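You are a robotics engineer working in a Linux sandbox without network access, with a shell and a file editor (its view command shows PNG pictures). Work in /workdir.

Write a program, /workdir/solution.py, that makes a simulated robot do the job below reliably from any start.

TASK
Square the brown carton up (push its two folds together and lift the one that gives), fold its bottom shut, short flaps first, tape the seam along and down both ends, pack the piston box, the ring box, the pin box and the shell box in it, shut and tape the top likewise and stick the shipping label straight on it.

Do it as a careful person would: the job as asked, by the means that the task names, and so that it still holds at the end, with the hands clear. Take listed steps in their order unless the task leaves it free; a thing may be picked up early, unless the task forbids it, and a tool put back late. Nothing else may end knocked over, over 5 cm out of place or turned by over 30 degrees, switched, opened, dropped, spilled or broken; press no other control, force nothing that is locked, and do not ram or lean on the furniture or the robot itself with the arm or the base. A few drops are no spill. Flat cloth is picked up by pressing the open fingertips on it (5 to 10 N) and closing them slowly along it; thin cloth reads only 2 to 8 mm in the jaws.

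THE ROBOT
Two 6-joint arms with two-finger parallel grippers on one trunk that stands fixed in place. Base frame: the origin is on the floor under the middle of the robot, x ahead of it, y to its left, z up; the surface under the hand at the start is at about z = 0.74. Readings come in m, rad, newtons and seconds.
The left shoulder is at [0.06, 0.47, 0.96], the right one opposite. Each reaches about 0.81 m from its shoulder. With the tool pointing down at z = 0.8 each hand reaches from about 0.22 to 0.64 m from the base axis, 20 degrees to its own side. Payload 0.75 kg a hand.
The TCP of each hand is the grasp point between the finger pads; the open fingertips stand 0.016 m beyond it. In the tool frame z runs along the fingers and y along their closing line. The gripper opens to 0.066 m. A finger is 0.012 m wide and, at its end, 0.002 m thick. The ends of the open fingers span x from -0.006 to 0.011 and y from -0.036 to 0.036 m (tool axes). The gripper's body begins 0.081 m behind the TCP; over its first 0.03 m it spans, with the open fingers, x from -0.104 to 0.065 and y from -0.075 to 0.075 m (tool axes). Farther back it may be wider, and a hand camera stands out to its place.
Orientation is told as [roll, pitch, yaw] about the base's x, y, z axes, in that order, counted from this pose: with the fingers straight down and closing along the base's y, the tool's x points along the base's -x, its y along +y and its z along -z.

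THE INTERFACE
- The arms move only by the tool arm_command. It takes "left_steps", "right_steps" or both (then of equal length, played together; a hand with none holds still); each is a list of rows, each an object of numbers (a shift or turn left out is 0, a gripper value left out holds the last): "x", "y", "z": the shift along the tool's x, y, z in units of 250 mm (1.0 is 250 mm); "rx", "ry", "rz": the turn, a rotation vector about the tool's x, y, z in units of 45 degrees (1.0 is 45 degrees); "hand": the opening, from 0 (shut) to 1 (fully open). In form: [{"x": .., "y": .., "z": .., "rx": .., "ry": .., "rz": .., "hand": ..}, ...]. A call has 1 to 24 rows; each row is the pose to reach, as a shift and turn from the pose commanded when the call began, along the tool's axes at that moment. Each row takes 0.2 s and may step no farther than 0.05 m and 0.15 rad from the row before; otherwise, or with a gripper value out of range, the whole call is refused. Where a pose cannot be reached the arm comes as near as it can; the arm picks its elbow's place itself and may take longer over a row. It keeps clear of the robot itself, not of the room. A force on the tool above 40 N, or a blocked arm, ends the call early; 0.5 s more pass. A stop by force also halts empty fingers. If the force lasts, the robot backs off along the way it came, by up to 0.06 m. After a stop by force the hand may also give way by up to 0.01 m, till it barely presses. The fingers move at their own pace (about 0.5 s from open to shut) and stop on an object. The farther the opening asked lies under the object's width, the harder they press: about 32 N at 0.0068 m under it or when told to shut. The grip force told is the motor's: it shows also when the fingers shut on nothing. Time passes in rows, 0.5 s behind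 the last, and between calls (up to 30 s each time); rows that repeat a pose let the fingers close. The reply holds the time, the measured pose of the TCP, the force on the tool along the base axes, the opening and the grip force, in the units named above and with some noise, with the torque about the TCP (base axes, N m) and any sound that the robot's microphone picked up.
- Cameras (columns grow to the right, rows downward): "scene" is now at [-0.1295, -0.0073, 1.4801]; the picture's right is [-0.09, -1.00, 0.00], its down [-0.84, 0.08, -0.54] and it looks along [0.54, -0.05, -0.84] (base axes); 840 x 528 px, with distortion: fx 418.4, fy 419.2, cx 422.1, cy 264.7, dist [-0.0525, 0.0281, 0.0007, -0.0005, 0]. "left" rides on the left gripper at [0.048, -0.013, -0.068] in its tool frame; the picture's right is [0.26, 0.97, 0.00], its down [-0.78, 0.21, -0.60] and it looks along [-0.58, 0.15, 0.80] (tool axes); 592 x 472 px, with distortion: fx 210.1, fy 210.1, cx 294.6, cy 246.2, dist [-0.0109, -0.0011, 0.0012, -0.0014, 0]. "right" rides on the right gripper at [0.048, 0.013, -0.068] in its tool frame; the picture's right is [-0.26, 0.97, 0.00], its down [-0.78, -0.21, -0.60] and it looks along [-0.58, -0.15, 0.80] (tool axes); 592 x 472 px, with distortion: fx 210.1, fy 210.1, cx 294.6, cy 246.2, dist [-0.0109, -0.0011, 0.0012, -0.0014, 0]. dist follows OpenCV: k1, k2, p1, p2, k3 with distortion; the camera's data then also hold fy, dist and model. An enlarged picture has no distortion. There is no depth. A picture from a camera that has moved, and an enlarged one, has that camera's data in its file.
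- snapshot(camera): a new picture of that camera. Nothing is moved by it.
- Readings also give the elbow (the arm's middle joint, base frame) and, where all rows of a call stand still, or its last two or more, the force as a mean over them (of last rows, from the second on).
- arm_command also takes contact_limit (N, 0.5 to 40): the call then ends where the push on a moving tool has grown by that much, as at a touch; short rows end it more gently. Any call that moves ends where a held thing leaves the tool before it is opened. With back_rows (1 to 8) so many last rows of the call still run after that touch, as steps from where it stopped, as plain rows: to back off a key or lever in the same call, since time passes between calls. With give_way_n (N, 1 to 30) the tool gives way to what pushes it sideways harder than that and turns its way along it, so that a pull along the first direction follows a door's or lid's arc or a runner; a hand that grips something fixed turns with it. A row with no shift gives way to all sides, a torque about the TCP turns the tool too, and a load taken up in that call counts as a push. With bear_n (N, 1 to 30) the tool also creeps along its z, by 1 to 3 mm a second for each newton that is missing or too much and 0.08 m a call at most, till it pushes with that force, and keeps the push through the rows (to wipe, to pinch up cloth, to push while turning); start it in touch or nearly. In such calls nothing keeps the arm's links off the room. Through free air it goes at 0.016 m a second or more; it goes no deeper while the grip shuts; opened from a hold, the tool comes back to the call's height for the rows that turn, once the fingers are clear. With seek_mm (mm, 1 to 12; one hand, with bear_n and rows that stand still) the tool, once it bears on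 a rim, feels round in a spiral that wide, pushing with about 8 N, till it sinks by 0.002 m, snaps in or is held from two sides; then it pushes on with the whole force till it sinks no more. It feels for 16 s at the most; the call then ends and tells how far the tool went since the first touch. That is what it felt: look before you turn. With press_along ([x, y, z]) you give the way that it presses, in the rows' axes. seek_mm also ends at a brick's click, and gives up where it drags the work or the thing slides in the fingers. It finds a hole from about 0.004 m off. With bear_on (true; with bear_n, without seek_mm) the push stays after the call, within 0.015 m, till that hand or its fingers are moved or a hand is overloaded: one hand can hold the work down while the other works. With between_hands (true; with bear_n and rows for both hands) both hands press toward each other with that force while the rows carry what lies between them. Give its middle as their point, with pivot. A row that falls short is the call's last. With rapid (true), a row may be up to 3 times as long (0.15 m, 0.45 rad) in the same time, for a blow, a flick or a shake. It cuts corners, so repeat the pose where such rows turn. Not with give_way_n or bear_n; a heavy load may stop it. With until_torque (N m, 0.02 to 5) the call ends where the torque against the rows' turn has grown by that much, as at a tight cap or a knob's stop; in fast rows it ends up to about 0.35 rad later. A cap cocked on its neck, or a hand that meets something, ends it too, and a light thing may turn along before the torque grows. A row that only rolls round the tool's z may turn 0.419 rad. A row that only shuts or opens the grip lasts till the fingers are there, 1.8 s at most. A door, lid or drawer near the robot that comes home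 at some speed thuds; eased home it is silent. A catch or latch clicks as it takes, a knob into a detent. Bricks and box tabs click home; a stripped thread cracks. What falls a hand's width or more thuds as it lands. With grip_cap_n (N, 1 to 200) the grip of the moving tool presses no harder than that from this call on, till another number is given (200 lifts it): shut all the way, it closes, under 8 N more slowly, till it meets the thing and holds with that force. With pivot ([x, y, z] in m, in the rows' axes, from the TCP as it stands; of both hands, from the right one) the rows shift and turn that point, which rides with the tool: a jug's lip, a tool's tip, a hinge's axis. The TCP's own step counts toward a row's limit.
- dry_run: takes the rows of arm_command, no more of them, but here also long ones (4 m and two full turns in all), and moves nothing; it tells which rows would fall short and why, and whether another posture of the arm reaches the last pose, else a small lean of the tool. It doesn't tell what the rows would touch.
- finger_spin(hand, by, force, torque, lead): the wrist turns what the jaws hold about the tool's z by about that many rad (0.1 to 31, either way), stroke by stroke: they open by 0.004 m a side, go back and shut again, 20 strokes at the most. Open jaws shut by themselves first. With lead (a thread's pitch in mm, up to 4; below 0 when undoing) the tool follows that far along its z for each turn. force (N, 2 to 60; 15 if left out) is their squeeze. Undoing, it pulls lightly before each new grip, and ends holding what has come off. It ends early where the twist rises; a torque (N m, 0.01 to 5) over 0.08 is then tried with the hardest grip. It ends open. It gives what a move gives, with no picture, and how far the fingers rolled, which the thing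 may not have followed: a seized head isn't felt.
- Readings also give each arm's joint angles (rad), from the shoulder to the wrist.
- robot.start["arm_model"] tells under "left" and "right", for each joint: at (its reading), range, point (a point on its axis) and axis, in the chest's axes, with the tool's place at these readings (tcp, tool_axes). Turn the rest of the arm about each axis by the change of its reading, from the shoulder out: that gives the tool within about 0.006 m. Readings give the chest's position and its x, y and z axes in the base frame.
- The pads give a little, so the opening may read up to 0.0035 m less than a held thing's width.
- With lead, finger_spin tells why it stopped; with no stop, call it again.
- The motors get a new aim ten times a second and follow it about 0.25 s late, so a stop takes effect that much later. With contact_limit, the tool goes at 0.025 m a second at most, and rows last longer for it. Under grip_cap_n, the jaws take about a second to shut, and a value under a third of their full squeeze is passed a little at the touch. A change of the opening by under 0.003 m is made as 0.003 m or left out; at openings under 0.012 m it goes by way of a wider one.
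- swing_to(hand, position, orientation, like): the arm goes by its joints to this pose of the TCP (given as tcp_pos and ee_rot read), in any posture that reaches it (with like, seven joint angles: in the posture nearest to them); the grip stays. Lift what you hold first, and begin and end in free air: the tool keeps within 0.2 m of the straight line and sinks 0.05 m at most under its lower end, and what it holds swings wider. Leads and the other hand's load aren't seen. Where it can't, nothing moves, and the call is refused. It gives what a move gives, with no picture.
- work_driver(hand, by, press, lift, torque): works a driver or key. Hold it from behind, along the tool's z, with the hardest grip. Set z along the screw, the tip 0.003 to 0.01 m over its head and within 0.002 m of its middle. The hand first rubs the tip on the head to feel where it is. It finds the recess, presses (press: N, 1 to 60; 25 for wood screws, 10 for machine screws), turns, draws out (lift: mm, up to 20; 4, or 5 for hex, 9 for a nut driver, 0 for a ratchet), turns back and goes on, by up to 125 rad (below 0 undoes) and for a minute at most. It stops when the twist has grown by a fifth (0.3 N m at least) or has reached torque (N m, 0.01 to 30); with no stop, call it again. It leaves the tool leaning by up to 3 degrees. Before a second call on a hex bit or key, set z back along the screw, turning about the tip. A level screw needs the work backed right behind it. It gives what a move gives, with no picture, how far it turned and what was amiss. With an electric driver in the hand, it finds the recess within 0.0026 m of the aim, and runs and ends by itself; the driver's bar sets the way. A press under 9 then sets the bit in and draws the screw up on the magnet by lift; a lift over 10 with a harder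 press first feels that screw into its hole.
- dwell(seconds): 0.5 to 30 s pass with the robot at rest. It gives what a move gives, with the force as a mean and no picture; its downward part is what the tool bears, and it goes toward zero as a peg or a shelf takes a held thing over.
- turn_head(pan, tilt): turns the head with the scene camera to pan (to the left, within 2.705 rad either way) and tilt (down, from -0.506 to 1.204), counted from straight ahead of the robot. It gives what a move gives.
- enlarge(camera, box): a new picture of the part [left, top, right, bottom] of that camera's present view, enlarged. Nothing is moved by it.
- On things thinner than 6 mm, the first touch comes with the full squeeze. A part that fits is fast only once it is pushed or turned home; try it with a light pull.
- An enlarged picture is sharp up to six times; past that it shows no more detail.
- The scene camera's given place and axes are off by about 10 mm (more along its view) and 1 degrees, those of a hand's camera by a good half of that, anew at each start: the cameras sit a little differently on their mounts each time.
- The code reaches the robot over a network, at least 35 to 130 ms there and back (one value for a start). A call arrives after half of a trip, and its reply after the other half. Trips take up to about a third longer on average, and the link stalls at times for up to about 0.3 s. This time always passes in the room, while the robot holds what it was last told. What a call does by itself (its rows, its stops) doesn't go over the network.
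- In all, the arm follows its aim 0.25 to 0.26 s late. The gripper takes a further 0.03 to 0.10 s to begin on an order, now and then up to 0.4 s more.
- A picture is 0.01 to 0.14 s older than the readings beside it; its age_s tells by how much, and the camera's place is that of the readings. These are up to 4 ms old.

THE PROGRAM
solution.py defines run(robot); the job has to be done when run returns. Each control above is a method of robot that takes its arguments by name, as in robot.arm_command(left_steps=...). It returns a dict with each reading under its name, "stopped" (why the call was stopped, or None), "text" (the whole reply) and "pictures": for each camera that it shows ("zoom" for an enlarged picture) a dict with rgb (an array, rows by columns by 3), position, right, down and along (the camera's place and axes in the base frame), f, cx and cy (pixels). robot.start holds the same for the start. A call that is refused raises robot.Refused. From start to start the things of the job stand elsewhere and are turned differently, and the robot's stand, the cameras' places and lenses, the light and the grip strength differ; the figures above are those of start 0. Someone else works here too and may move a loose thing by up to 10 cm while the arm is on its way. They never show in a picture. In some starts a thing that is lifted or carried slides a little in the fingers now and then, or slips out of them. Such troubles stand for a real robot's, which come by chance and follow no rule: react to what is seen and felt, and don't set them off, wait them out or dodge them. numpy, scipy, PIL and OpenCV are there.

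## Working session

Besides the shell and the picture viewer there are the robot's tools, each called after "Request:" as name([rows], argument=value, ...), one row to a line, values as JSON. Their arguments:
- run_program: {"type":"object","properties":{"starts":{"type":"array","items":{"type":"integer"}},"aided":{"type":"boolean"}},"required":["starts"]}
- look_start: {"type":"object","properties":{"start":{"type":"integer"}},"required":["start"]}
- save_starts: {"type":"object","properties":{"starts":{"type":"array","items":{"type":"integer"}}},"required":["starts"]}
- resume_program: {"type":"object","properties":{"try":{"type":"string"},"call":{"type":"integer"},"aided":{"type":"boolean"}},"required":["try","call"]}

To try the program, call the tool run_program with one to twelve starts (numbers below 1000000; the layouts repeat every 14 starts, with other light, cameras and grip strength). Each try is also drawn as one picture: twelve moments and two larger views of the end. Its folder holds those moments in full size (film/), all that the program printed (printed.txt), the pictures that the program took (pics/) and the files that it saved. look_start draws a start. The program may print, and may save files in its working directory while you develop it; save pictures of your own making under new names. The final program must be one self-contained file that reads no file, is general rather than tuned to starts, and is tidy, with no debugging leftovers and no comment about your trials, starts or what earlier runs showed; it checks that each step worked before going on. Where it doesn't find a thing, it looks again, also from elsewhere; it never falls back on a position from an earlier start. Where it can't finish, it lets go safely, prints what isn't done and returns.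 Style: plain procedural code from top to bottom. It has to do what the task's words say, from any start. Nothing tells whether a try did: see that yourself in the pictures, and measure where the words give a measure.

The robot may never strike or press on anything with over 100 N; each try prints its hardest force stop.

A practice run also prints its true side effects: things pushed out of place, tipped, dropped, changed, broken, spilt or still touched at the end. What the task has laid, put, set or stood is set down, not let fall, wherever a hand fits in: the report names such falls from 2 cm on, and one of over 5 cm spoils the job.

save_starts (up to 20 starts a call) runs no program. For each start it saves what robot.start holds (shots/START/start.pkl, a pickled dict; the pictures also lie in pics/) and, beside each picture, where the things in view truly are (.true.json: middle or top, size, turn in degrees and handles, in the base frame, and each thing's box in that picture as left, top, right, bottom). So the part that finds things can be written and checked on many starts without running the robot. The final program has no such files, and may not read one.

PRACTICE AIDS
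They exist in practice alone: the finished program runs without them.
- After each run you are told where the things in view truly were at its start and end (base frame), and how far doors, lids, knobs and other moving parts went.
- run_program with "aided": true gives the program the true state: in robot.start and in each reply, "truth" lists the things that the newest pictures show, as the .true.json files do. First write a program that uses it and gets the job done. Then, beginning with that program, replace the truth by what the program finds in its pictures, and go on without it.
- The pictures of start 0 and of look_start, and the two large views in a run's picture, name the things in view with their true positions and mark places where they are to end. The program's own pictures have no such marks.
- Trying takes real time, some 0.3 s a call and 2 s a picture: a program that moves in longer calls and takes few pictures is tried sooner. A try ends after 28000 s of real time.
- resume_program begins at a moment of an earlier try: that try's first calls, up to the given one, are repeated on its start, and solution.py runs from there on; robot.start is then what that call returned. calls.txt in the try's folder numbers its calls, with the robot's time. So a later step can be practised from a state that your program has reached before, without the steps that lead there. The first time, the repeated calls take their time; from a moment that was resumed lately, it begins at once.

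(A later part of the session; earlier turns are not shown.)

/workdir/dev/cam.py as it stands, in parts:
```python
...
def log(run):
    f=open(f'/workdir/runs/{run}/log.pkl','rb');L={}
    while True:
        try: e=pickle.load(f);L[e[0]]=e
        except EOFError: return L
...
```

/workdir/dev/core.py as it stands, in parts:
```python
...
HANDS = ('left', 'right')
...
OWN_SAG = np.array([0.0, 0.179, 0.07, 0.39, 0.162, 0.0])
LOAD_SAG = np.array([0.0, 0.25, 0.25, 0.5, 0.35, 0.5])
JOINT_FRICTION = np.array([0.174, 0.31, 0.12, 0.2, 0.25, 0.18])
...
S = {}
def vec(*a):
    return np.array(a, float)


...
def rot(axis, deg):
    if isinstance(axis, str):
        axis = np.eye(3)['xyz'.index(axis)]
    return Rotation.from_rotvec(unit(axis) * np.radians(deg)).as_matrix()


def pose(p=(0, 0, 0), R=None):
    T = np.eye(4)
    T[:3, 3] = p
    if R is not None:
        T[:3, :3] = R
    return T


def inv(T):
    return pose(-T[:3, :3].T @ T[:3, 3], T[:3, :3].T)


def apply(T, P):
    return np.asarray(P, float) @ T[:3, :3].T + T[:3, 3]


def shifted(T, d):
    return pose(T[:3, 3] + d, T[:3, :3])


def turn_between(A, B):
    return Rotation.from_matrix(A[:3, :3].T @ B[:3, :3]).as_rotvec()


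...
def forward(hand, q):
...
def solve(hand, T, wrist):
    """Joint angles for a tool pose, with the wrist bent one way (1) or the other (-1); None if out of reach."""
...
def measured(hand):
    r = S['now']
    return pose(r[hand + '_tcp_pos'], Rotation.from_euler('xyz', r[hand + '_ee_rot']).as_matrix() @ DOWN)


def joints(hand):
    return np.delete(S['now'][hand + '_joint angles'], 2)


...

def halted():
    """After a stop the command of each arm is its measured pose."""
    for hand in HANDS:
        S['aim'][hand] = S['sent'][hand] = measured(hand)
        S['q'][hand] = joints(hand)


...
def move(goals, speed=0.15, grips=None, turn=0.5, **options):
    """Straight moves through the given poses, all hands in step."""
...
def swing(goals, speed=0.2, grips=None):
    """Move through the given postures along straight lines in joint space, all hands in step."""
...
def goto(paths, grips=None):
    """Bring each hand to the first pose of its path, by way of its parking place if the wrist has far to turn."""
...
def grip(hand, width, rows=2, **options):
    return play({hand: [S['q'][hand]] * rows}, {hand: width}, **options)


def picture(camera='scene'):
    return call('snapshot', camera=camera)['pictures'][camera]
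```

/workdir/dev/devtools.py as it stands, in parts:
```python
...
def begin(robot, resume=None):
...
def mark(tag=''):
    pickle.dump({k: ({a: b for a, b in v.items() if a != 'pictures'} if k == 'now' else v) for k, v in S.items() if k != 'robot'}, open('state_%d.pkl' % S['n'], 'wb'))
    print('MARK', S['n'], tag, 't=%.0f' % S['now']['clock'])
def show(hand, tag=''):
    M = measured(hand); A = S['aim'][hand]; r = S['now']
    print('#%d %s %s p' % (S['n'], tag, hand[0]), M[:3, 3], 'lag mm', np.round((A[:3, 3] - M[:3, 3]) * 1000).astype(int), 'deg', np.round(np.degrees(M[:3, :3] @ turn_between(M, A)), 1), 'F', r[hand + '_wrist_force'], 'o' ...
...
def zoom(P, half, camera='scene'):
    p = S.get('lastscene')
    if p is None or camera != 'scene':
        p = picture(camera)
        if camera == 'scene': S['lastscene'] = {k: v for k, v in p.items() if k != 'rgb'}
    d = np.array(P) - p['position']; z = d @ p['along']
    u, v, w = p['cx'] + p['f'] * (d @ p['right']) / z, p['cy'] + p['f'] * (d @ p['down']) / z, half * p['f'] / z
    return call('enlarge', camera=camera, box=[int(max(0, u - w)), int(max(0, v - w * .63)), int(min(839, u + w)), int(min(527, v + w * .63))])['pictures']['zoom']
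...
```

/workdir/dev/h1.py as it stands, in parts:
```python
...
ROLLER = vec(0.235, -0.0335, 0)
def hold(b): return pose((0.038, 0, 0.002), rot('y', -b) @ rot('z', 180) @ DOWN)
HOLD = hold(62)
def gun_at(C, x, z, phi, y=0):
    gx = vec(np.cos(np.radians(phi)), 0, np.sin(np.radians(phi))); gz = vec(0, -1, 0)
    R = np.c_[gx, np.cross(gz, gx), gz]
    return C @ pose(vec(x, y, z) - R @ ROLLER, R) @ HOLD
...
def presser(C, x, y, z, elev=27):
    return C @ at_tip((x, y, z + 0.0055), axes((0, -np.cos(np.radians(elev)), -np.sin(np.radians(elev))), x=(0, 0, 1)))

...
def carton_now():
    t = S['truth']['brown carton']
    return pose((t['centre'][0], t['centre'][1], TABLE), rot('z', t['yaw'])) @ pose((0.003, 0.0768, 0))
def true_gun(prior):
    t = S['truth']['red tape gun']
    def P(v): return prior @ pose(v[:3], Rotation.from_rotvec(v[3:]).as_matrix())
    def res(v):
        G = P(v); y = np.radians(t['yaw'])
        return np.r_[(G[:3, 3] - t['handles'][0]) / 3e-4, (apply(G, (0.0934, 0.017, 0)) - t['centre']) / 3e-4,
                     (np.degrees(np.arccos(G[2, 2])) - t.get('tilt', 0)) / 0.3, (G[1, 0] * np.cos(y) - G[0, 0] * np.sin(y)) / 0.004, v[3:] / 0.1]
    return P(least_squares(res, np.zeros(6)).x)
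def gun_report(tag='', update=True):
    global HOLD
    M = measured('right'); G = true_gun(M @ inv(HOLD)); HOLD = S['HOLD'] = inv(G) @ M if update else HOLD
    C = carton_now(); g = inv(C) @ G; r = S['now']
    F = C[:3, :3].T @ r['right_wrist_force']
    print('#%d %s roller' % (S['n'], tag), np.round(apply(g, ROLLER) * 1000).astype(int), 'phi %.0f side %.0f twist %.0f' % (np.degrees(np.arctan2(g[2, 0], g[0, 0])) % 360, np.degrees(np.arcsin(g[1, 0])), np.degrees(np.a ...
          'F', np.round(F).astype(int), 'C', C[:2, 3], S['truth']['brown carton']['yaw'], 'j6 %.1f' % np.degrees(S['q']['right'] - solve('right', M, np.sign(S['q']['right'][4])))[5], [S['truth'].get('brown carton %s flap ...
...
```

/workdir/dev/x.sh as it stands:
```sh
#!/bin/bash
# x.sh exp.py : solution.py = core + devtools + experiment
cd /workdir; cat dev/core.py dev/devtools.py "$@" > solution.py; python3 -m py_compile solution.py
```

Request:
resume_program(try="019_start6", call=137, aided=true)

```text
start 6: the program ran to its end; ended at 223 s after 31 calls; force stops 0; side effects: pk carton back bottom is still touched; pk gun is still touched; picture: runs/025_start6/film.png
truly, at the start (base frame, m): brown carton middle [0.415, 0.035, 0.742], turned -90.0 degrees; piston box middle [0.56, 0.275, 0.766], turned -33.0 degrees; brown carton inside top [0.37, 0.035, 0.818], turned -90.0 degrees; ring box middle [0.335, 0.339, 0.75], turned -177.0 degrees; pin box middle [0.611, 0.187, 0.752], turned -18.0 degrees; shell box middle [0.448, 0.37, 0.754], turned -120.0 degrees; shipping label middle [0.615, -0.31, 0.815], turned -90.0 degrees; brown carton back bottom flap middle [0.326, -0.115, 0.751], turned to 0.0 degrees (shut 90.0, open 0.0); brown carton back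 wall middle [0.415, -0.115, 0.751], turned to 178.0 degrees (shut 90.0, open 0.0); brown carton front bottom flap middle [0.326, 0.035, 0.742], turned to 0.0 degrees (shut 90.0, open 0.0); brown carton left bottom flap middle [0.33, 0.065, 0.748], turned to 0.0 degrees (shut 90.0, open 0.0); brown carton left wall middle [0.415, 0.065, 0.748], turned to 2.0 degrees (shut 90.0, open 0.0); brown carton back top flap middle [0.504, -0.115, 0.751], turned to 0.0 degrees (shut 90.0, open 0.0); brown carton front top flap middle [0.504, 0.035, 0.742], turned to 0.0 degrees (shut 90.0, open 0.0); brown carton left top flap middle [0.5, 0.065, 0.748], turned to 0.0 degrees (shut 90.0, open 0.0); label feeder middle [0.641, -0.31, 0.777], turned -90.0 degrees
truly, at the end (base frame, m): brown carton middle [0.303, 0.006, 0.866], turned -46.0 degrees; piston box middle [0.56, 0.275, 0.766], turned -33.0 degrees; brown carton inside top [0.359, 0.059, 0.911], turned -46.0 degrees; ring box middle [0.335, 0.339, 0.75], turned -177.0 degrees; shell box middle [0.448, 0.37, 0.754], turned -120.0 degrees; shipping label middle [0.615, -0.31, 0.815], turned -90.0 degrees; brown carton right bottom flap middle [0.41, 0.007, 0.911], turned to 93.9 degrees (shut 90.0, open 0.0); brown carton back bottom flap middle [0.392, 0.08, 0.917], turned to 90.4 degrees (shut 90.0, open 0.0); brown carton front bottom flap middle [0.326, 0.027, 0.94], turned to 53.4 degrees (shut 90.0, open 0.0); brown carton back wall middle [0.419, 0.107, 0.866], turned to 92.6 degrees (shut 90.0, open 0.0); red tape gun middle [0.267, 0.037, 1.054], turned -75.0 degrees; brown carton left bottom flap middle [0.313, 0.105, 0.908], turned to 97.2 degrees (shut 90.0, open 0.0); brown carton left wall middle [0.288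, 0.134, 0.866], turned to 87.4 degrees (shut 90.0, open 0.0); brown carton front top flap middle [0.305, 0.007, 0.778], turned to 3.1 degrees (shut 90.0, open 0.0); brown carton left top flap middle [0.288, 0.134, 0.782], turned to -0.0 degrees (shut 90.0, open 0.0); leaflet middle [0.809, 0.05, 0.873], turned -90.0 degrees
truly, parts that move: brown carton back bottom flap turns from 90 (shut) to 0 (open) degrees: 0 at the start, 0 to 90.4 on the way, 90.4 at the end; brown carton back wall turns from 90 (shut) to 0 (open) degrees: 178 at the start, 92.4 to 178 on the way, 92.6 at the end; brown carton front bottom flap turns from 90 (shut) to 0 (open) degrees: 0 at the start, 0 to 90.5 on the way, 53.4 at the end; brown carton left bottom flap turns from 90 (shut) to 0 (open) degrees: 0 at the start, 0 to 97.5 on the way, 97.2 at the end; brown carton left wall turns from 90 (shut) to 0 (open) degrees: 2 at the start, 2 to 87.6 on the way, 87.4 at the end; brown carton back top flap turns from 90 (shut) to 0 (open) degrees: 0 at the start, -0.6 to 0.8 on the way, 0.1 at the end; brown carton front top flap turns from 90 (shut) to 0 (open) degrees: 0 at the start, 0 to 4 on the way, 3.1 at the end; brown carton left top flap turns from 90 (shut) to 0 (open) degrees: 0 at the start, 0 to 0 on the way, -0 at the end
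mm [ -3   5 -34] deg [ 3.5  0.6 -0.3] F [1.1, 0.2, 11.7] o 0.0 19.9 
[ 16.   8.  91.  60.  41. -50.]
[ 13.  20. 101.  89.  47. -70.]
[ 23.   5.  97.  60.  33. -49.]
[ 61.   1.  96. -38.  28.  38.]
[ 90.  28.  62. -63.  63.  43.]
[ 96.  47.  55. -77.  72.  39.]
#148  roller [181  63 207] phi 248 side 20 twist -0 F [-3 -5 -6] C [ 0.358 -0.025] -44.0 j6 -0.6 [90.5, 90.0]
#149  roller [146   4 131] phi 230 side 1 twist -3 F [-5 -6 -5] C [ 0.358 -0.025] -44.0 j6 0.1 [90.5, 90.0]
#150  roller [134  -5 124] phi 230 side -0 twist 0 F [ 7  7 -4] C [ 0.358 -0.025] -44.0 j6 0.5 [90.5, 90.0]
MARK 150  t=196
#151 110 127 230 roller [122   1 119] phi 233 side 2 twist -1 F [ 9  5 -4] C [ 0.358 -0.025] -44.0 j6 1.6 [90.5, 90.0]
#152 100 127 230 roller [121   4 110] phi 236 side 2 twist -1 F [10  5 -4] C [ 0.358 -0.025] -44.0 j6 1.8 [90.5, 90.0]
#153 90 127 230 roller [121   7 103] phi 239 side 3 twist -2 F [12  6 -4] C [ 0.358 -0.025] -44.0 j6 2.3 [90.5, 90.0]
#154 93 147 235 roller [121   3 125] phi 243 side 2 twist -1 F [ 3  0 -8] C [ 0.358 -0.025] -44.0 j6 1.7 [90.5, 90.0]
  #155 heard: rip
#155 93 166 235 roller [120   3 144] phi 243 side 2 twist -1 F [ 5  0 -8] C [ 0.358 -0.025] -44.0 j6 2.0 [90.5, 90.0]
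#156 93 182 235 roller [121   2 158] phi 244 side 2 twist -1 F [ 4  0 -8] C [ 0.358 -0.025] -44.0 j6 2.1 [90.5, 90.0]
  #157 heard: rip
#157 93 192 235 roller [120   1 168] phi 243 side 1 twist -0 F [ 4  0 -8] C [ 0.358 -0.025] -44.0 j6 2.0 [90.5, 90.0]
  #158 heard: rip
#158 90 174 245 roller [121   3 157] phi 253 side 1 twist -1 F [ 8  7 -3] C [ 0.358 -0.025] -44.0 j6 2.3 [90.5, 90.0]
#160 75 174 255 roller [122   4 157] phi 265 side 1 twist -3 F [ 9  6 -4] C [ 0.358 -0.025] -44.0 j6 3.1 [90.5, 90.0]
  #161 heard: rip
#161 55 174 270 roller [122  -6 168] phi 283 side -1 twist 3 F [ 8 -3 -9] C [ 0.358 -0.025] -44.0 j6 3.9 [90.5, 90.0]
MARK 162  t=210
#163 left back roller [119 -50 169] phi 272 side 2 twist -1 F [ 2 -3 -6] C [0.362 0.057] -46.0 j6 -0.2 [53.4, 90.4]
#164 20 174 275 roller [121 -47 169] phi 284 side 3 twist -2 F [ 6 -8 -7] C [0.362 0.057] -46.0 j6 2.0 [53.4, 90.4]
#165 -20 174 280 roller [119 -53 181] phi 295 side 1 twist 5 F [14 -6 -6] C [0.361 0.057] -46.0 j6 3.7 [55.4, 90.4]
  #166 heard: snap
#166 -60 174 285 roller [ -13 -109  171] phi 282 side -11 twist 1 F [ 5 -8 -8] C [0.36  0.057] -46.0 j6 -0.3 [53.4, 90.4]
#167 -95 174 295 roller [ -45 -110  167] phi 292 side -12 twist 1 F [ 8 -8 -9] C [0.36  0.057] -46.0 j6 -1.3 [53.4, 90.4]
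MARK 168  t=223
```

```bash
cd /workdir && cat > dev/gunlog.py <<'E'
import sys; sys.path.insert(0,'/workdir/dev')
from cam import *
exec(open('/workdir/dev/core.py').read()); exec(open('/workdir/dev/h1.py').read())
np.set_printoptions(precision=2, suppress=True, linewidth=200)
def jac(h,q):
    T=forward(h,q); J=np.zeros((6,6))
    for i in range(6):
        U=forward(h,q+1e-5*np.eye(6)[i]); J[:3,i]=(U[:3,3]-T[:3,3])/1e-5; J[3:,i]=T[:3,:3]@turn_between(T,U)/1e-5
    return J
run=sys.argv[1]; h='right'; HOLD=hold(float(sys.argv[2])); a,b=int(sys.argv[3]),int(sys.argv[4]); S['truth']={}; H0=None
for n,(n_,name,args,r,aim) in log(run).items():
    for t in r.get('truth',[]): S['truth'][t['name']]=t
    if 'clock' not in r or h+'_steps' not in args or not a<=n<=b: continue
    S['now']=r; q=joints(h); M=measured(h); qm=solve(h,M,np.sign(q[4])); qa=solve(h,aim[h],np.sign(q[4]))
    G=true_gun(M@inv(HOLD)); HOLD=inv(G)@M
    if H0 is None: H0=HOLD
    D=inv(M@inv(H0))@G; A=inv(aim[h]@inv(H0))@M@inv(H0)
    tau=jac(h,q).T@np.r_[r[h+'_wrist_force'],r[h+'_wrist_torque']]
    print(n,'lag',np.degrees(qa-qm).round(1),'tau',tau.round(1),'Mz %.2f'%(G[:3,2]@r[h+'_wrist_torque']),'joints',np.degrees(turn_between(np.eye(4),A)).round(1),(1000*(apply(A,ROLLER)-ROLLER)).round(),'grip',np.degrees(turn_between(np.eye(4),D)).round(1),(1000*(apply(D,ROLLER)-ROLLER)).round(),r[h+'_opening'])
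E
python3 dev/gunlog.py 025_start6 28 149 161; python3 dev/gunlog.py 024_start6 47 159 181
```

```text
149 lag [0.  0.4 0.1 0.4 0.1 0.1] tau [ 1.2  2.   2.9 -1.   1.3 -0.1] Mz 0.17 joints [-0.2  0.2  0.7] [-3.  1. -0.] grip [0. 0. 0.] [-0.  0. -0.] 0.0218
150 lag [ 0.  -0.  -0.2  0.2 -0.2  0.5] tau [-2.   2.5 -0.5 -0.6 -1.9 -0.1] Mz 0.20 joints [-0.3 -0.5  0.3] [2. 2. 3.] grip [-0.5 -0.3  0.1] [-0. -0.  1.] 0.0218
151 lag [0.9 0.1 0.2 0.6 0.3 1.6] tau [-3.7  2.1 -1.  -1.1 -2.4 -0.4] Mz 0.67 joints [-0.4  0.6  1.8] [-6. 14.  0.] grip [-0.3  0.   1.1] [1. 4. 0.] 0.0218
152 lag [1.  0.  0.3 0.9 0.5 1.8] tau [-4.4  2.5 -0.8 -1.6 -2.6 -0.6] Mz 0.90 joints [-0.4  0.8  2.4] [-7. 18. -1.] grip [0.5 0.4 3.7] [ 3. 13. -1.] 0.0221
153 lag [1.2 0.1 0.3 1.  0.7 2.3] tau [-5.   2.  -1.5 -1.5 -3.  -0.8] Mz 1.08 joints [-0.6  1.   3. ] [-9. 22. -1.] grip [1.4 0.9 5.9] [ 4. 21. -4.] 0.0231
154 lag [0.8 0.1 0.1 1.1 0.8 1.7] tau [-1.9  3.7  2.1 -1.9 -0.8 -0.5] Mz 0.79 joints [-0.3  0.6  2.5] [-4. 19. -1.] grip [0.2 0.4 5.8] [ 4. 21. -1.] 0.0231
155 lag [0.8 0.1 0.  1.1 0.5 2. ] tau [-2.5  3.9  2.1 -2.2 -1.  -0.6] Mz 0.99 joints [-0.5  0.4  2.6] [-4. 19.  1.] grip [0.4 0.6 5.7] [ 4. 20. -2.] 0.0231
156 lag [ 0.8  0.2 -0.3  1.2  0.7  2.1] tau [-2.4  4.   2.2 -2.2 -0.8 -0.6] Mz 0.93 joints [-0.5  0.4  2.7] [-3. 20.  2.] grip [0.3 0.7 6. ] [ 5. 21. -2.] 0.0231
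157 lag [ 0.8  0.1 -0.1  1.2  0.4  2. ] tau [-2.5  3.9  2.1 -2.2 -0.8 -0.6] Mz 0.94 joints [-0.4  0.3  2.5] [-3. 19.  2.] grip [-0.6  0.3  5.7] [ 4. 21. -0.] 0.0231
158 lag [1.1 0.1 0.2 0.5 0.1 2.3] tau [-3.3  2.4 -0.5 -1.5 -1.9 -0.5] Mz 0.71 joints [-0.8  0.5  2.2] [-4. 18.  0.] grip [0.2 0.4 6.1] [ 5. 23. -1.] 0.0231
160 lag [ 1.4 -0.1  0.2  1.6  0.2  3.1] tau [-4.3  3.   0.3 -2.4 -1.4 -0.8] Mz 1.21 joints [-0.9  0.3  3.7] [-2. 30.  1.] grip [2.3 0.5 6.6] [ 6. 25. -2.] 0.0231
161 lag [ 1.9  0.2 -0.1  1.7  0.1  3.9] tau [-4.3  3.9  4.1 -2.5  1.6 -1. ] Mz 1.40 joints [-0.9  0.1  4.4] [ 1. 38. -0.] grip [-3.3 -1.8  8.6] [ 8. 34.  9.] 0.0241
159 lag [ 0.   0.3  0.3  0.3 -0.2  0.4] tau [-0.4  1.   0.4 -0.5 -0.3 -0.1] Mz 0.23 joints [-0.6  0.2  0.8] [-3.  1.  0.] grip [-0. -0.  0.] [-0.  0.  0.] 0.0218
160 lag [ 0.  -0.2  0.5  0.3 -0.1  0.2] tau [-1.1  2.7 -0.1 -0.5 -1.5 -0.1] Mz 0.15 joints [-0.3 -0.   0.5] [-1.  3. -0.] grip [0.3 0.2 0.2] [-0.  1. -0.] 0.0218
161 lag [0.3 0.2 0.2 0.5 0.3 0.7] tau [-2.4  2.4 -0.3 -0.9 -1.7 -0.3] Mz 0.34 joints [-0.3  0.4  1.2] [-4.  7. -1.] grip [-1.1 -0.2 -0. ] [-0.  0.  2.] 0.0218
162 lag [ 0.5 -0.1  0.6  0.6  0.1  1.2] tau [-2.6  2.5 -0.6 -0.8 -2.  -0.3] Mz 0.42 joints [-0.6  0.4  1.6] [-4. 10. -1.] grip [ 0.3 -0.   1.1] [0. 3. 1.] 0.0218
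163 lag [0.6 0.4 0.1 1.  0.5 1.4] tau [-2.6  0.6 -0.7 -1.1 -1.6 -0.5] Mz 0.86 joints [-0.4  0.6  2.3] [-6. 14.  0.] grip [0.5 0.5 1.6] [ 1.  6. -2.] 0.0218
164 lag [ 0.6  0.3 -0.   0.6  0.4  1.9] tau [-0.8  2.9  2.5 -1.8 -0.  -0.5] Mz 0.76 joints [-0.7  0.6  2.2] [-4. 13.  1.] grip [0.1 0.4 2.7] [ 2.  9. -1.] 0.0218
165 lag [ 0.7  0.3 -0.3  0.8  0.5  2.3] tau [-2.1  3.4  1.7 -1.9 -1.  -0.5] Mz 0.83 joints [-0.7  0.4  2.4] [-3. 16.  2.] grip [-0.1  0.6  2.7] [ 2. 10. -1.] 0.0221
166 lag [ 0.8  0.2 -0.1  0.7  0.6  1.8] tau [-1.7  4.   2.3 -1.9 -0.6 -0.4] Mz 0.66 joints [-0.3  0.6  2. ] [-4. 15.  0.] grip [1.  0.5 2.5] [ 2.  8. -1.] 0.0221
167 lag [0.7 0.  0.3 0.6 0.4 1.2] tau [-1.9  3.2  1.6 -1.6 -0.6 -0.4] Mz 0.51 joints [-0.2  0.6  1.7] [-4. 13. -1.] grip [-0.   0.3  2.9] [ 2. 10. -0.] 0.0221
168 lag [ 0.7  0.1  0.8  0.4 -0.   0.9] tau [-2.9  1.7 -1.  -0.8 -1.9 -0.2] Mz 0.25 joints [-0.3  0.8  1.3] [-7.  9. -2.] grip [-0.4  0.4  2.5] [ 3. 10.  0.] 0.0221
169 lag [0.7 0.2 0.4 0.5 0.1 1. ] tau [-2.   1.9 -0.7 -0.8 -1.6 -0.3] Mz 0.37 joints [-0.2  0.8  1.5] [-7. 11. -1.] grip [-1.6  0.2  3.1] [ 3. 11.  1.] 0.0221
170 lag [1.3 0.7 0.4 0.8 0.5 2.8] tau [-3.5  0.2 -1.6 -1.8 -1.4 -0.7] Mz 0.89 joints [-0.8  1.6  3. ] [-11.  23.  -4.] grip [ 1.2 -0.   5.8] [ 5. 22.  0.] 0.0228
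171 lag [ 0.1  0.9  0.4 -0.1  0.6 -0.2] tau [ 0.   3.1  2.8 -0.   0.9  0.1] Mz -0.07 joints [ 0.1  2.  -0.1] [-13.  -1.  -7.] grip [-0.4 -0.4 -0.2] [6. 1. 4.] 0.0218
174 lag [ 0.1  0.9  0.3 -0.4  0.4 -0.2] tau [-0.6  0.6  2.2  0.1  1.4  0.1] Mz -0.20 joints [ 0.2  1.5 -0.7] [-12.  -2.  -5.] grip [-3.1 -1.   0.2] [6. 4. 9.] 0.0218
175 lag [ 0.1  0.8  0.3  0.1  0.4 -0.4] tau [-0.9  0.8  2.4  0.1  1.5  0.1] Mz -0.19 joints [ 0.3  1.5 -0.6] [-11.  -1.  -5.] grip [ 0.7 -0.6  0.3] [7. 5. 4.] 0.0218
176 lag [ 0.2  0.9  0.1  0.3  0.4 -0.4] tau [-0.9  0.8  2.3  0.2  1.6  0. ] Mz -0.14 joints [ 0.6  1.4 -0.5] [-11.   2.  -5.] grip [-2.6 -0.6  0.5] [7. 6. 6.] 0.0218
177 lag [ 0.2  1.1 -0.   0.1  0.3 -0.1] tau [-1.2  1.1  2.2  0.2  1.5  0.1] Mz -0.14 joints [ 0.4  1.2 -0.6] [-11.   3.  -3.] grip [ 1.2 -0.4  0.9] [7. 6. 3.] 0.0218
179 lag [ 0.1  0.7  0.6  0.1  0.1 -0. ] tau [-1.1  1.4  2.2  0.3  1.6  0.1] Mz -0.20 joints [ 0.4  1.1 -0.6] [-10.   3.  -4.] grip [ 0.2 -0.4  0.7] [8. 6. 4.] 0.0218
180 lag [ 0.1  0.6  0.8  0.1 -0.2  0.4] tau [-2.   1.5  2.4  0.2  2.1  0.1] Mz -0.14 joints [ 0.2  0.9 -0.4] [-10.   4.  -2.] grip [ 0.4 -0.3  0.8] [8. 5. 3.] 0.0218
181 lag [ 0.1 -0.1  2.3  0.1 -0.7  0.9] tau [-1.7  0.9  1.7  0.   2.   0. ] Mz -0.09 joints [ 0.4  0.9 -0.6] [-11.   5.  -3.] grip [ 0.6 -0.5  0.6] [8. 5. 3.] 0.0218
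```

```bash
cd /workdir
python3 - <<'E'
s=open('/workdir/dev/core.py').read()
s=s.replace("LOAD_SAG = np.array([0.0, 0.25, 0.25, 0.5, 0.35, 0.5])","LOAD_SAG = np.array([0.35, 0.25, 0.25, 0.7, 0.35, 3.0])")
s=s.replace('''def halted():''','''def pressing(hand, T, force, point):
    """The aim at which the soft arm, held at T by what it touches, pushes with this force at this point."""
    q = solve(hand, T, np.sign(S['q'][hand][4]))
    if q is None:
        raise RuntimeError('out of reach')
    local = apply(inv(T), point)
    torque = np.array([(apply(forward(hand, q + d), local) - point) @ force for d in 1e-4 * np.eye(6)]) / 1e-4
    return forward(hand, q + np.radians(LOAD_SAG * torque))


def halted():''')
open('/workdir/dev/core.py','w').write(s)
open('/workdir/dev/h1.py','a').write('''
def rolling(C, x, z, phi, normal, force):
    n = vec(np.cos(np.radians(normal)), 0, np.sin(np.radians(normal)))
    p = vec(x, 0, z) + 0.012 * n
    G = gun_at(C, p[0], p[2], phi) @ inv(HOLD)
    F = -force * C[:3, :3] @ n; grasp = apply(G, HOLD[:3, 3]); roller = apply(G, ROLLER)
    m = G[:3, 2] @ (np.cross(roller - grasp, -F) + np.cross(apply(G, (0.11, 0.01, 0)) - grasp, (0, 0, -4.7)))
    pry = -np.sign(m) * 9 * max(0, abs(m) - 0.45)
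    T = G @ pose(HOLD[:3, 3], rot('z', pry) @ HOLD[:3, :3])
    return pressing('right', T, F, roller)
''')
E
cat > dev/e1.py <<'E'
def run(robot):
    global HOLD
    begin(robot, ('025_start6', 150)); HOLD = S['HOLD']
    picture(); C = carton_now(); H = 0.177; X = 0.1085
    move({'right': gun_at(C, 0.14, H - 0.065, 205)}, 0.1); gun_report()
    def go(x, z, phi, normal, force, speed=0.04):
        move({'right': rolling(C, x, z, phi, normal, force)}, speed); gun_report('%d %d %d %d %dN' % (x * 1000, z * 1000, phi, normal, force), False)
    for f in (2, 5.5): go(X, H - 0.065, 205, 0, f)
    for z in (0.05, 0.035, 0.02, 0.005): go(X, H - z, 205, 0, 5.5)
    for n in (10, 30, 50, 70, 90): go(X - 0.002, H + 0.002, 205 + n * 0.65, n, 5.5)
    for x in (0.085, 0.06): go(x, H + 0.002, 270, 90, 7)
    zoom((0.42, -0.08, 0.9), 0.15); mark()
    move({'left': [presser(C, -0.02, -0.016, H + 0.02), presser(C, -0.02, 0.05, H + 0.02), presser(C, -0.02, 0.05, H - 0.035)]}, 0.06); gun_report('left back', False)
    for x in (0.02, -0.02, -0.06, -0.095): go(x, H + 0.002, 275, 90, 7)
    zoom((0.35, -0.02, 0.9), 0.17); mark()
    for n in (90, 110, 130, 150, 170): go(-X + 0.002, H + 0.002, 275 + (n - 90) * 0.55, n, 5.5)
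    for z in (0.005, 0.02, 0.035, 0.05, 0.065): go(-X, H - z, 325, 180, 5.5)
    zoom((0.33, 0.0, 0.9), 0.17); mark()
E
dev/x.sh dev/h1.py dev/e1.py
```

```text
(no output)
```

Request:
resume_program(try="025_start6", call=150, aided=true)

```text
start 6: the program crashed; ended at 232 s after 25 calls; force stops 0; side effects: pk carton back bottom is still touched; pk gun is still touched; picture: runs/026_start6/film.png
truly, at the start (base frame, m): brown carton middle [0.415, 0.035, 0.742], turned -90.0 degrees; piston box middle [0.56, 0.275, 0.766], turned -33.0 degrees; brown carton inside top [0.37, 0.035, 0.818], turned -90.0 degrees; ring box middle [0.335, 0.339, 0.75], turned -177.0 degrees; pin box middle [0.611, 0.187, 0.752], turned -18.0 degrees; shell box middle [0.448, 0.37, 0.754], turned -120.0 degrees; shipping label middle [0.615, -0.31, 0.815], turned -90.0 degrees; brown carton back bottom flap middle [0.326, -0.115, 0.751], turned to 0.0 degrees (shut 90.0, open 0.0); brown carton back wall middle [0.415, -0.115, 0.751], turned to 178.0 degrees (shut 90.0, open 0.0); brown carton front bottom flap middle [0.326, 0.035, 0.742], turned to 0.0 degrees (shut 90.0, open 0.0); brown carton left bottom flap middle [0.33, 0.065, 0.748], turned to 0.0 degrees (shut 90.0, open 0.0); brown carton left wall middle [0.415, 0.065, 0.748], turned to 2.0 degrees (shut 90.0, open 0.0); brown carton back top flap middle [0.504, -0.115, 0.751], turned to 0.0 degrees (shut 90.0, open 0.0); brown carton front top flap middle [0.504, 0.035, 0.742], turned to 0.0 degrees (shut 90.0, open 0.0); brown carton left top flap middle [0.5, 0.065, 0.748], turned to 0.0 degrees (shut 90.0, open 0.0); label feeder middle [0.641, -0.31, 0.777], turned -90.0 degrees
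truly, at the end (base frame, m): brown carton middle [0.301, 0.008, 0.866], turned -51.0 degrees; piston box middle [0.56, 0.275, 0.766], turned -33.0 degrees; brown carton inside top [0.361, 0.056, 0.911], turned -51.0 degrees; ring box middle [0.335, 0.339, 0.75], turned -177.0 degrees; pin box middle [0.611, 0.187, 0.752], turned -18.0 degrees; shell box middle [0.448, 0.37, 0.754], turned -120.0 degrees; shipping label middle [0.615, -0.31, 0.815], turned -90.0 degrees; brown carton right bottom flap middle [0.407, 0.001, 0.911], turned to 94.0 degrees (shut 90.0, open 0.0); brown carton back bottom flap middle [0.395, 0.075, 0.917], turned to 90.4 degrees (shut 90.0, open 0.0); brown carton front bottom flap middle [0.325, 0.027, 0.94], turned to 53.4 degrees (shut 90.0, open 0.0); brown carton back wall middle [0.425, 0.099, 0.866], turned to 92.6 degrees (shut 90.0, open 0.0); red tape gun middle [0.263, 0.045, 1.066], turned -67.0 degrees; brown carton left bottom flap middle [0.318, 0.107, 0.908], turned to 97.2 degrees (shut 90.0, open 0.0); brown carton left wall middle [0.296, 0.137, 0.866], turned to 87.4 degrees (shut 90.0, open 0.0); brown carton front top flap middle [0.301, 0.008, 0.778], turned to 0.4 degrees (shut 90.0, open 0.0); brown carton left top flap middle [0.296, 0.137, 0.782], turned to -0.0 degrees (shut 90.0, open 0.0)
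truly, parts that move: brown carton back bottom flap turns from 90 (shut) to 0 (open) degrees: 0 at the start, 0 to 90.4 on the way, 90.4 at the end; brown carton back wall turns from 90 (shut) to 0 (open) degrees: 178 at the start, 92.5 to 178 on the way, 92.6 at the end; brown carton front bottom flap turns from 90 (shut) to 0 (open) degrees: 0 at the start, 0 to 90.5 on the way, 53.4 at the end; brown carton left bottom flap turns from 90 (shut) to 0 (open) degrees: 0 at the start, 0 to 97.5 on the way, 97.2 at the end; brown carton left wall turns from 90 (shut) to 0 (open) degrees: 2 at the start, 2 to 87.5 on the way, 87.4 at the end; brown carton back top flap turns from 90 (shut) to 0 (open) degrees: 0 at the start, -0.6 to 1.4 on the way, -0.2 at the end; brown carton front top flap turns from 90 (shut) to 0 (open) degrees: 0 at the start, 0 to 4 on the way, 0.4 at the end; brown carton left top flap turns from 90 (shut) to 0 (open) degrees: 0 at the start, 0 to 0 on the way, -0 at the end
44.0 j6 0.7 [90.5, 90.0]
#162 106 179 250 70 5N roller [121  -4 170] phi 254 side -1 twist -0 F [ 4  7 -3] C [ 0.358 -0.025] -44.0 j6 0.3 [90.5, 90.0]
#163 106 179 263 90 5N roller [121  -4 173] phi 267 side -1 twist -0 F [ 3  7 -2] C [ 0.358 -0.025] -44.0 j6 -0.2 [90.5, 90.0]
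#164 85 179 270 90 7N roller [122  -3 170] phi 276 side -1 twist -3 F [ 6  8 -1] C [ 0.358 -0.025] -44.0 j6 2.1 [90.5, 90.0]
#165 60 179 270 90 7N roller [120  -5 169] phi 281 side -1 twist 1 F [ 9  8 -1] C [ 0.358 -0.025] -44.0 j6 3.0 [90.5, 90.0]
MARK 166  t=215
#167 left back roller [119 -57 169] phi 273 side -0 twist -3 F [ 0  6 -3] C [0.366 0.048] -45.0 j6 -0.3 [53.4, 90.4]
#168 20 179 275 90 7N roller [121 -57 174] phi 285 side -0 twist -1 F [ 7 -7 -8] C [0.365 0.048] -45.0 j6 2.7 [53.4, 90.4]
#169 -20 179 275 90 7N roller [115 -68 184] phi 291 side -2 twist 8 F [11 -5 -3] C [0.365 0.048] -45.0 j6 4.2 [53.8, 90.4]
#170 -60 179 275 90 7N roller [119 -78 190] phi 298 side -3 twist 24 F [13 -6 -5] C [0.362 0.054] -51.0 j6 5.1 [60.0, 90.4]
  #171 heard: snap
#171 -95 179 275 90 7N roller [ -27 -113  174] phi 276 side -11 twist 7 F [ 5 -6 -9] C [0.363 0.054] -51.0 j6 -0.0 [53.4, 90.4]
MARK 172  t=227
#173 -106 179 275 90 5N roller [ -39 -110  176] phi 276 side -11 twist 4 F [ 5 -5 -8] C [0.363 0.054] -51.0 j6 -0.3 [53.4, 90.4]
#174 -106 179 286 110 5N roller [ -39 -110  175] phi 287 side -10 twist 6 F [ 7 -7 -8] C [0.363 0.054] -51.0 j6 -0.1 [53.4, 90.4]
#175 -106 179 297 130 5N roller [ -29 -108  180] phi 300 side -8 twist 6 F [ 8 -8 -9] C [0.363 0.054] -51.0 j6 -0.5 [53.4, 90.4]
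Traceback (most recent call last):
  File "solution.py", line 413, in run
    for n in (90, 110, 130, 150, 170): go(-X + 0.002, H + 0.002, 275 + (n - 90) * 0.55, n, 5.5)
                                       ~~^^^^^^^^^^^^^^^^^^^^^^^^^^^^^^^^^^^^^^^^^^^^^^^^^^^^^^
  File "solution.py", line 404, in go
    move({'right': rolling(C, x, z, phi, normal, force)}, speed); gun_report('%d %d %d %d %dN' % (x * 1000, z * 1000, phi, normal, force), False)
                   ~~~~~~~^^^^^^^^^^^^^^^^^^^^^^^^^^^^^
  File "solution.py", line 397, in rolling
    return pressing('right', T, F, roller)
  File "solution.py", line 152, in pressing
    raise RuntimeError('out of reach')
RuntimeError: out of reach
```

```bash
cd /workdir && head -18 runs/026_start6/printed.txt; python3 dev/gunlog.py 026_start6 48 152 163 | cut -c1-220
```

```text
#152  roller [140   0 115] phi 205 side 0 twist -0 F [-7 -6 -4] C [ 0.358 -0.025] -44.0 j6 -0.1 [90.5, 90.0]
#153 108 111 205 0 2N roller [122   1 111] phi 205 side 0 twist -0 F [10  6 -6] C [ 0.358 -0.025] -44.0 j6 0.4 [90.5, 90.0]
#154 108 111 205 0 5N roller [121   4 112] phi 206 side 1 twist -0 F [ 4 -5 -2] C [ 0.358 -0.025] -44.0 j6 1.0 [90.5, 90.0]
#155 108 127 205 0 5N roller [121   2 122] phi 207 side 1 twist -0 F [ 7  2 -8] C [ 0.358 -0.025] -44.0 j6 1.4 [90.5, 90.0]
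  #156 heard: rip
#156 108 142 205 0 5N roller [121   2 135] phi 206 side 1 twist -0 F [ 6  0 -8] C [ 0.358 -0.025] -44.0 j6 1.5 [90.5, 90.0]
#157 108 157 205 0 5N roller [121   1 148] phi 207 side 1 twist -0 F [ 6  0 -8] C [ 0.358 -0.025] -44.0 j6 1.7 [90.5, 90.0]
  #158 heard: rip
#158 108 172 205 0 5N roller [121   0 163] phi 206 side 1 twist -0 F [ 5  0 -7] C [ 0.358 -0.025] -44.0 j6 1.3 [90.5, 90.0]
#159 106 179 211 10 5N roller [121  -1 170] phi 214 side 0 twist -0 F [11  6 -4] C [ 0.358 -0.025] -44.0 j6 0.8 [90.5, 90.0]
#160 106 179 224 30 5N roller [121  -1 169] phi 228 side -0 twist 0 F [ 9  7 -4] C [ 0.358 -0.025] -44.0 j6 0.7 [90.5, 90.0]
#161 106 179 237 50 5N roller [122  -1 170] phi 241 side -0 twist -1 F [ 6  7 -3] C [ 0.358 -0.025] -44.0 j6 0.7 [90.5, 90.0]
#162 106 179 250 70 5N roller [121  -4 170] phi 254 side -1 twist -0 F [ 4  7 -3] C [ 0.358 -0.025] -44.0 j6 0.3 [90.5, 90.0]
#163 106 179 263 90 5N roller [121  -4 173] phi 267 side -1 twist -0 F [ 3  7 -2] C [ 0.358 -0.025] -44.0 j6 -0.2 [90.5, 90.0]
#164 85 179 270 90 7N roller [122  -3 170] phi 276 side -1 twist -3 F [ 6  8 -1] C [ 0.358 -0.025] -44.0 j6 2.1 [90.5, 90.0]
#165 60 179 270 90 7N roller [120  -5 169] phi 281 side -1 twist 1 F [ 9  8 -1] C [ 0.358 -0.025] -44.0 j6 3.0 [90.5, 90.0]
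MARK 166  t=215
#167 left back roller [119 -57 169] phi 273 side -0 twist -3 F [ 0  6 -3] C [0.366 0.048] -45.0 j6 -0.3 [53.4, 90.4]
152 lag [-0.   0.6 -0.4  0.2  0.2 -0.1] tau [ 2.   2.4  2.6 -1.6  1.2 -0.2] Mz 0.38 joints [0.  0.  0.3] [-1. -2.  0.] grip [-0. -0. -0.] [ 0. -0. -0.] 0.0218
153 lag [0.4 0.  0.2 0.  0.3 0.4] tau [-3.6  2.4 -0.9 -0.6 -2.7 -0.4] Mz 0.49 joints [-0.2  0.6  0.6] [-4.  3. -1.] grip [ 0.2  0.  -0.1] [-0. -0.  0.] 0.0218
154 lag [0.9 0.6 0.1 0.4 0.8 1. ] tau [-3.   0.9  0.4 -1.5 -0.7 -0.5] Mz 0.93 joints [-0.4  1.4  1.8] [-11.   7.  -3.] grip [0.7 0.6 1.3] [ 1.  5. -2.] 0.0218
155 lag [ 1.   0.4 -0.1  0.1  0.6  1.4] tau [-3.5  3.4  0.3 -1.4 -2.5 -0.5] Mz 0.78 joints [-0.5  1.3  1.5] [-9.  8. -1.] grip [0.8 0.6 2.7] [ 2. 10. -2.] 0.0218
156 lag [ 1.   0.3 -0.4  0.3  0.7  1.5] tau [-3.2  3.6  1.  -1.8 -1.9 -0.5] Mz 0.82 joints [-0.2  1.2  1.6] [-8. 10. -0.] grip [0.6 0.9 2.3] [ 1.  8. -3.] 0.0218
157 lag [ 1.   0.3 -0.5  0.4  0.8  1.7] tau [-3.4  3.7  0.9 -1.8 -2.  -0.6] Mz 0.88 joints [-0.2  1.2  1.6] [-7. 12. -0.] grip [0.5 0.7 2.5] [ 2.  9. -2.] 0.0218
158 lag [ 1.   0.2 -0.4  0.4  0.7  1.3] tau [-2.6  3.1  0.8 -1.6 -1.7 -0.5] Mz 0.77 joints [0.  1.2 1.4] [-8. 11. -0.] grip [0.3 0.6 2.5] [ 2. 10. -1.] 0.0221
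159 lag [ 1.1 -0.2  0.3  0.2  0.1  0.8] tau [-4.5  2.3 -1.1 -0.9 -2.9 -0.5] Mz 0.62 joints [0.  0.9 0.7] [-8.  9.  0.] grip [0.  0.5 2.9] [ 2. 11. -1.] 0.0221
160 lag [ 0.6 -0.2  0.4  0.2  0.1  0.7] tau [-3.2  2.9 -0.4 -1.1 -2.3 -0.4] Mz 0.45 joints [-0.1  0.5  0.8] [-5.  8. -1.] grip [0.2 0.4 2.8] [ 3. 11. -1.] 0.0221
161 lag [ 0.5  0.  -0.1 -0.   0.2  0.7] tau [-2.2  2.3 -0.5 -0.8 -1.7 -0.2] Mz 0.30 joints [-0.   0.4  0.5] [-2.  6. -0.] grip [1.4 0.7 3.4] [ 3. 13. -2.] 0.0221
162 lag [ 0.2 -0.3  0.2 -0.  -0.1  0.3] tau [-1.3  2.5  0.  -0.6 -1.1 -0.1] Mz 0.14 joints [-0.  -0.1  0.1] [0. 3. 0.] grip [0.8 0.3 3. ] [ 4. 13. -1.] 0.0221
163 lag [ 0.  -0.   0.   0.1  0.2 -0.2] tau [-1.   2.2 -0.1 -0.3 -0.9 -0. ] Mz 0.00 joints [0.2 0.2 0.1] [-0.  1. -1.] grip [0.5 0.4 2.4] [ 5. 11. -1.] 0.0218
```

```bash
cd /workdir && cat > dev/e1.py <<'E'
def run(robot):
    global HOLD
    begin(robot, ('019_start6', 137)); S['load'] = {h: (0, np.zeros(3)) for h in HANDS}; HOLD = hold(28)
    picture(); C = carton_now(); H = 0.177; X = 0.1085
    move({'left': [presser(C, -0.02, -0.018, H + 0.003), presser(C, -0.02, -0.016, H - 0.04)]}, 0.03); show('left')
    t = S['truth']['red tape gun']; G = pose(t['handles'][0], rot('z', t['yaw'] + 12))
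    E = pose((0.245, -0.0335, -0.029))
    arc = [G @ E @ pose(R=rot('y', a)) @ inv(E) @ hold(a) for a in np.linspace(0, 30, 4)]
    over = shifted(arc[0], (0, 0, 0.15))
    goto({'right': [over] + arc}, {'right': 0.066})
    move({'right': arc[0]}, 0.06)
    grip('right', 0); S['load']['right'] = (0.3, np.zeros(3))
    move({'right': arc[1:]}, 0.08)
    S['load']['right'] = (0.48, apply(inv(HOLD), (0.11, 0, 0)))
    T = shifted(arc[-1], (0, 0, 0.10)); U = shifted(T, (0, 0, 0.12)) @ pose(R=rot('y', 40))
    print(np.degrees(S['q']['right']), (U @ inv(HOLD))[:3, 0], np.degrees(solve('right', U, np.sign(S['q']['right'][4]))))
    qa = solve('right', T, np.sign(S['q']['right'][4])); qb = solve('right', gun_at(C, 0.19, 0.2, 250), 1)
    for q in np.linspace(qa, qb, 9): print(np.degrees(q).round(), (forward('right', q) @ inv(HOLD))[:3, 0])
E
dev/x.sh dev/h1.py dev/e1.py; python3 dev/mock.py
```

```text
[  5.676  11.044 114.129   0.     54.828 168.676] [0.935 0.286 0.208] [ -0.435 -23.115 116.173  14.736  49.213 156.724]
[  6.   3. 104.  -0.  73. 169.] [ 0.844  0.258 -0.469]
[  7.   4. 102.   8.  69. 141.] [ 0.674  0.657 -0.339]
[  8.   5. 100.  15.  66. 114.] [ 0.367  0.911 -0.191]
[ 9.  5. 98. 23. 62. 86.] [-0.     0.994 -0.107]
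[10.  6. 96. 30. 58. 59.] [-0.337  0.931 -0.139]
[11.  7. 94. 38. 54. 32.] [-0.56   0.775 -0.292]
[12.  8. 92. 45. 51.  4.] [-0.619  0.583 -0.526]
[ 13.   9.  90.  53.  47. -23.] [-0.503  0.399 -0.767]
[ 14.  10.  88.  60.  43. -51.] [-0.242  0.242 -0.94 ]
mock ok, calls 6
```

```bash
cd /workdir && cat > dev/e1.py <<'E'
def run(robot):
    global HOLD
    begin(robot, ('019_start6', 137)); S['load'] = {h: (0, np.zeros(3)) for h in HANDS}; HOLD = hold(30)
    picture(); C = carton_now(); H = 0.177; X = 0.1085
    move({'left': [presser(C, -0.02, -0.018, H + 0.003), presser(C, -0.02, -0.016, H - 0.04)]}, 0.03); show('left')
    t = S['truth']['red tape gun']; G = pose(t['handles'][0], rot('z', t['yaw'] + 12))
    E = pose((0.245, -0.0335, -0.029))
    arc = [G @ E @ pose(R=rot('y', a)) @ inv(E) @ hold(a) for a in np.linspace(0, 30, 4)]
    over = shifted(arc[0], (0, 0, 0.15))
    goto({'right': [over] + arc}, {'right': 0.066})
    move({'right': arc[0]}, 0.06)
    grip('right', 0); S['load']['right'] = (0.3, np.zeros(3))
    move({'right': arc[1:]}, 0.08)
    S['load']['right'] = (0.48, apply(inv(HOLD), (0.11, 0, 0)))
    move({'right': pose((0.45, -0.42, 1.1), arc[-1][:3, :3])}); picture(); gun_report()
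    swing({'right': [np.r_[S['q']['right'][:5], 0.2], solve('right', gun_at(C, 0.19, 0.2, 250), 1)]}, 0.15); picture(); gun_report(); print(inv(HOLD))
    move({'right': gun_at(C, 0.15, H - 0.06, 210)}, 0.1); gun_report()
    move({'right': gun_at(C, 0.135, H - 0.06, 210)}, 0.1); gun_report()
    mark()
    def go(x, z, phi, normal, force, speed=0.04):
        move({'right': rolling(C, x, z, phi, normal, force)}, speed); gun_report('%d %d %d %d %dN' % (x * 1000, z * 1000, phi, normal, force), False)
    for z in (0.06, 0.04, 0.02, 0, -0.012, -0.024): go(X, H - z, 210, 0, 5.5)
    go(0.097, H + 0.002, 240, 90, 2); go(0.097, H + 0.002, 265, 90, 7)
    for x in (0.08, 0.06): go(x, H + 0.002, 270, 90, 7)
    zoom((0.42, -0.08, 0.9), 0.15); mark()
    if apply(inv(C) @ true_gun(measured('right') @ inv(HOLD)), ROLLER)[0] > 0.08: return
    move({'left': [presser(C, -0.02, -0.016, H + 0.02), presser(C, -0.02, 0.05, H + 0.02), presser(C, -0.02, 0.05, H - 0.035)]}, 0.06); gun_report('left back', False)
    for x in (0.02, -0.02, -0.06, -0.095): go(x, H + 0.002, 275, 90, 7)
    zoom((0.35, -0.02, 0.9), 0.17); mark()
    go(-0.1, H + 0.002, 300, 90, 3); go(-X - 0.012, H + 0.002, 320, 135, 0); go(-X - 0.003, H - 0.006, 320, 180, 0)
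    for z in (0.006, 0.02, 0.04, 0.06): go(-X, H - z, 322, 180, 5.5)
    zoom((0.33, 0.0, 0.9), 0.17); mark()
E
dev/x.sh dev/h1.py dev/e1.py; python3 dev/mock.py | tail -3
```

```text
  !! right limit [  44.   -6.   91. -385.   87. -159.] [421, 418, 221, 195, 166]
#137 60 179 270 90 7N roller [ 477 -161   29] phi 360 side 50 twist 40 F [-3 -6 -2] C [ 0.355 -0.019] -45.0 j6 -0.5 [77.0, 76.5]
mock ok, calls 24
```

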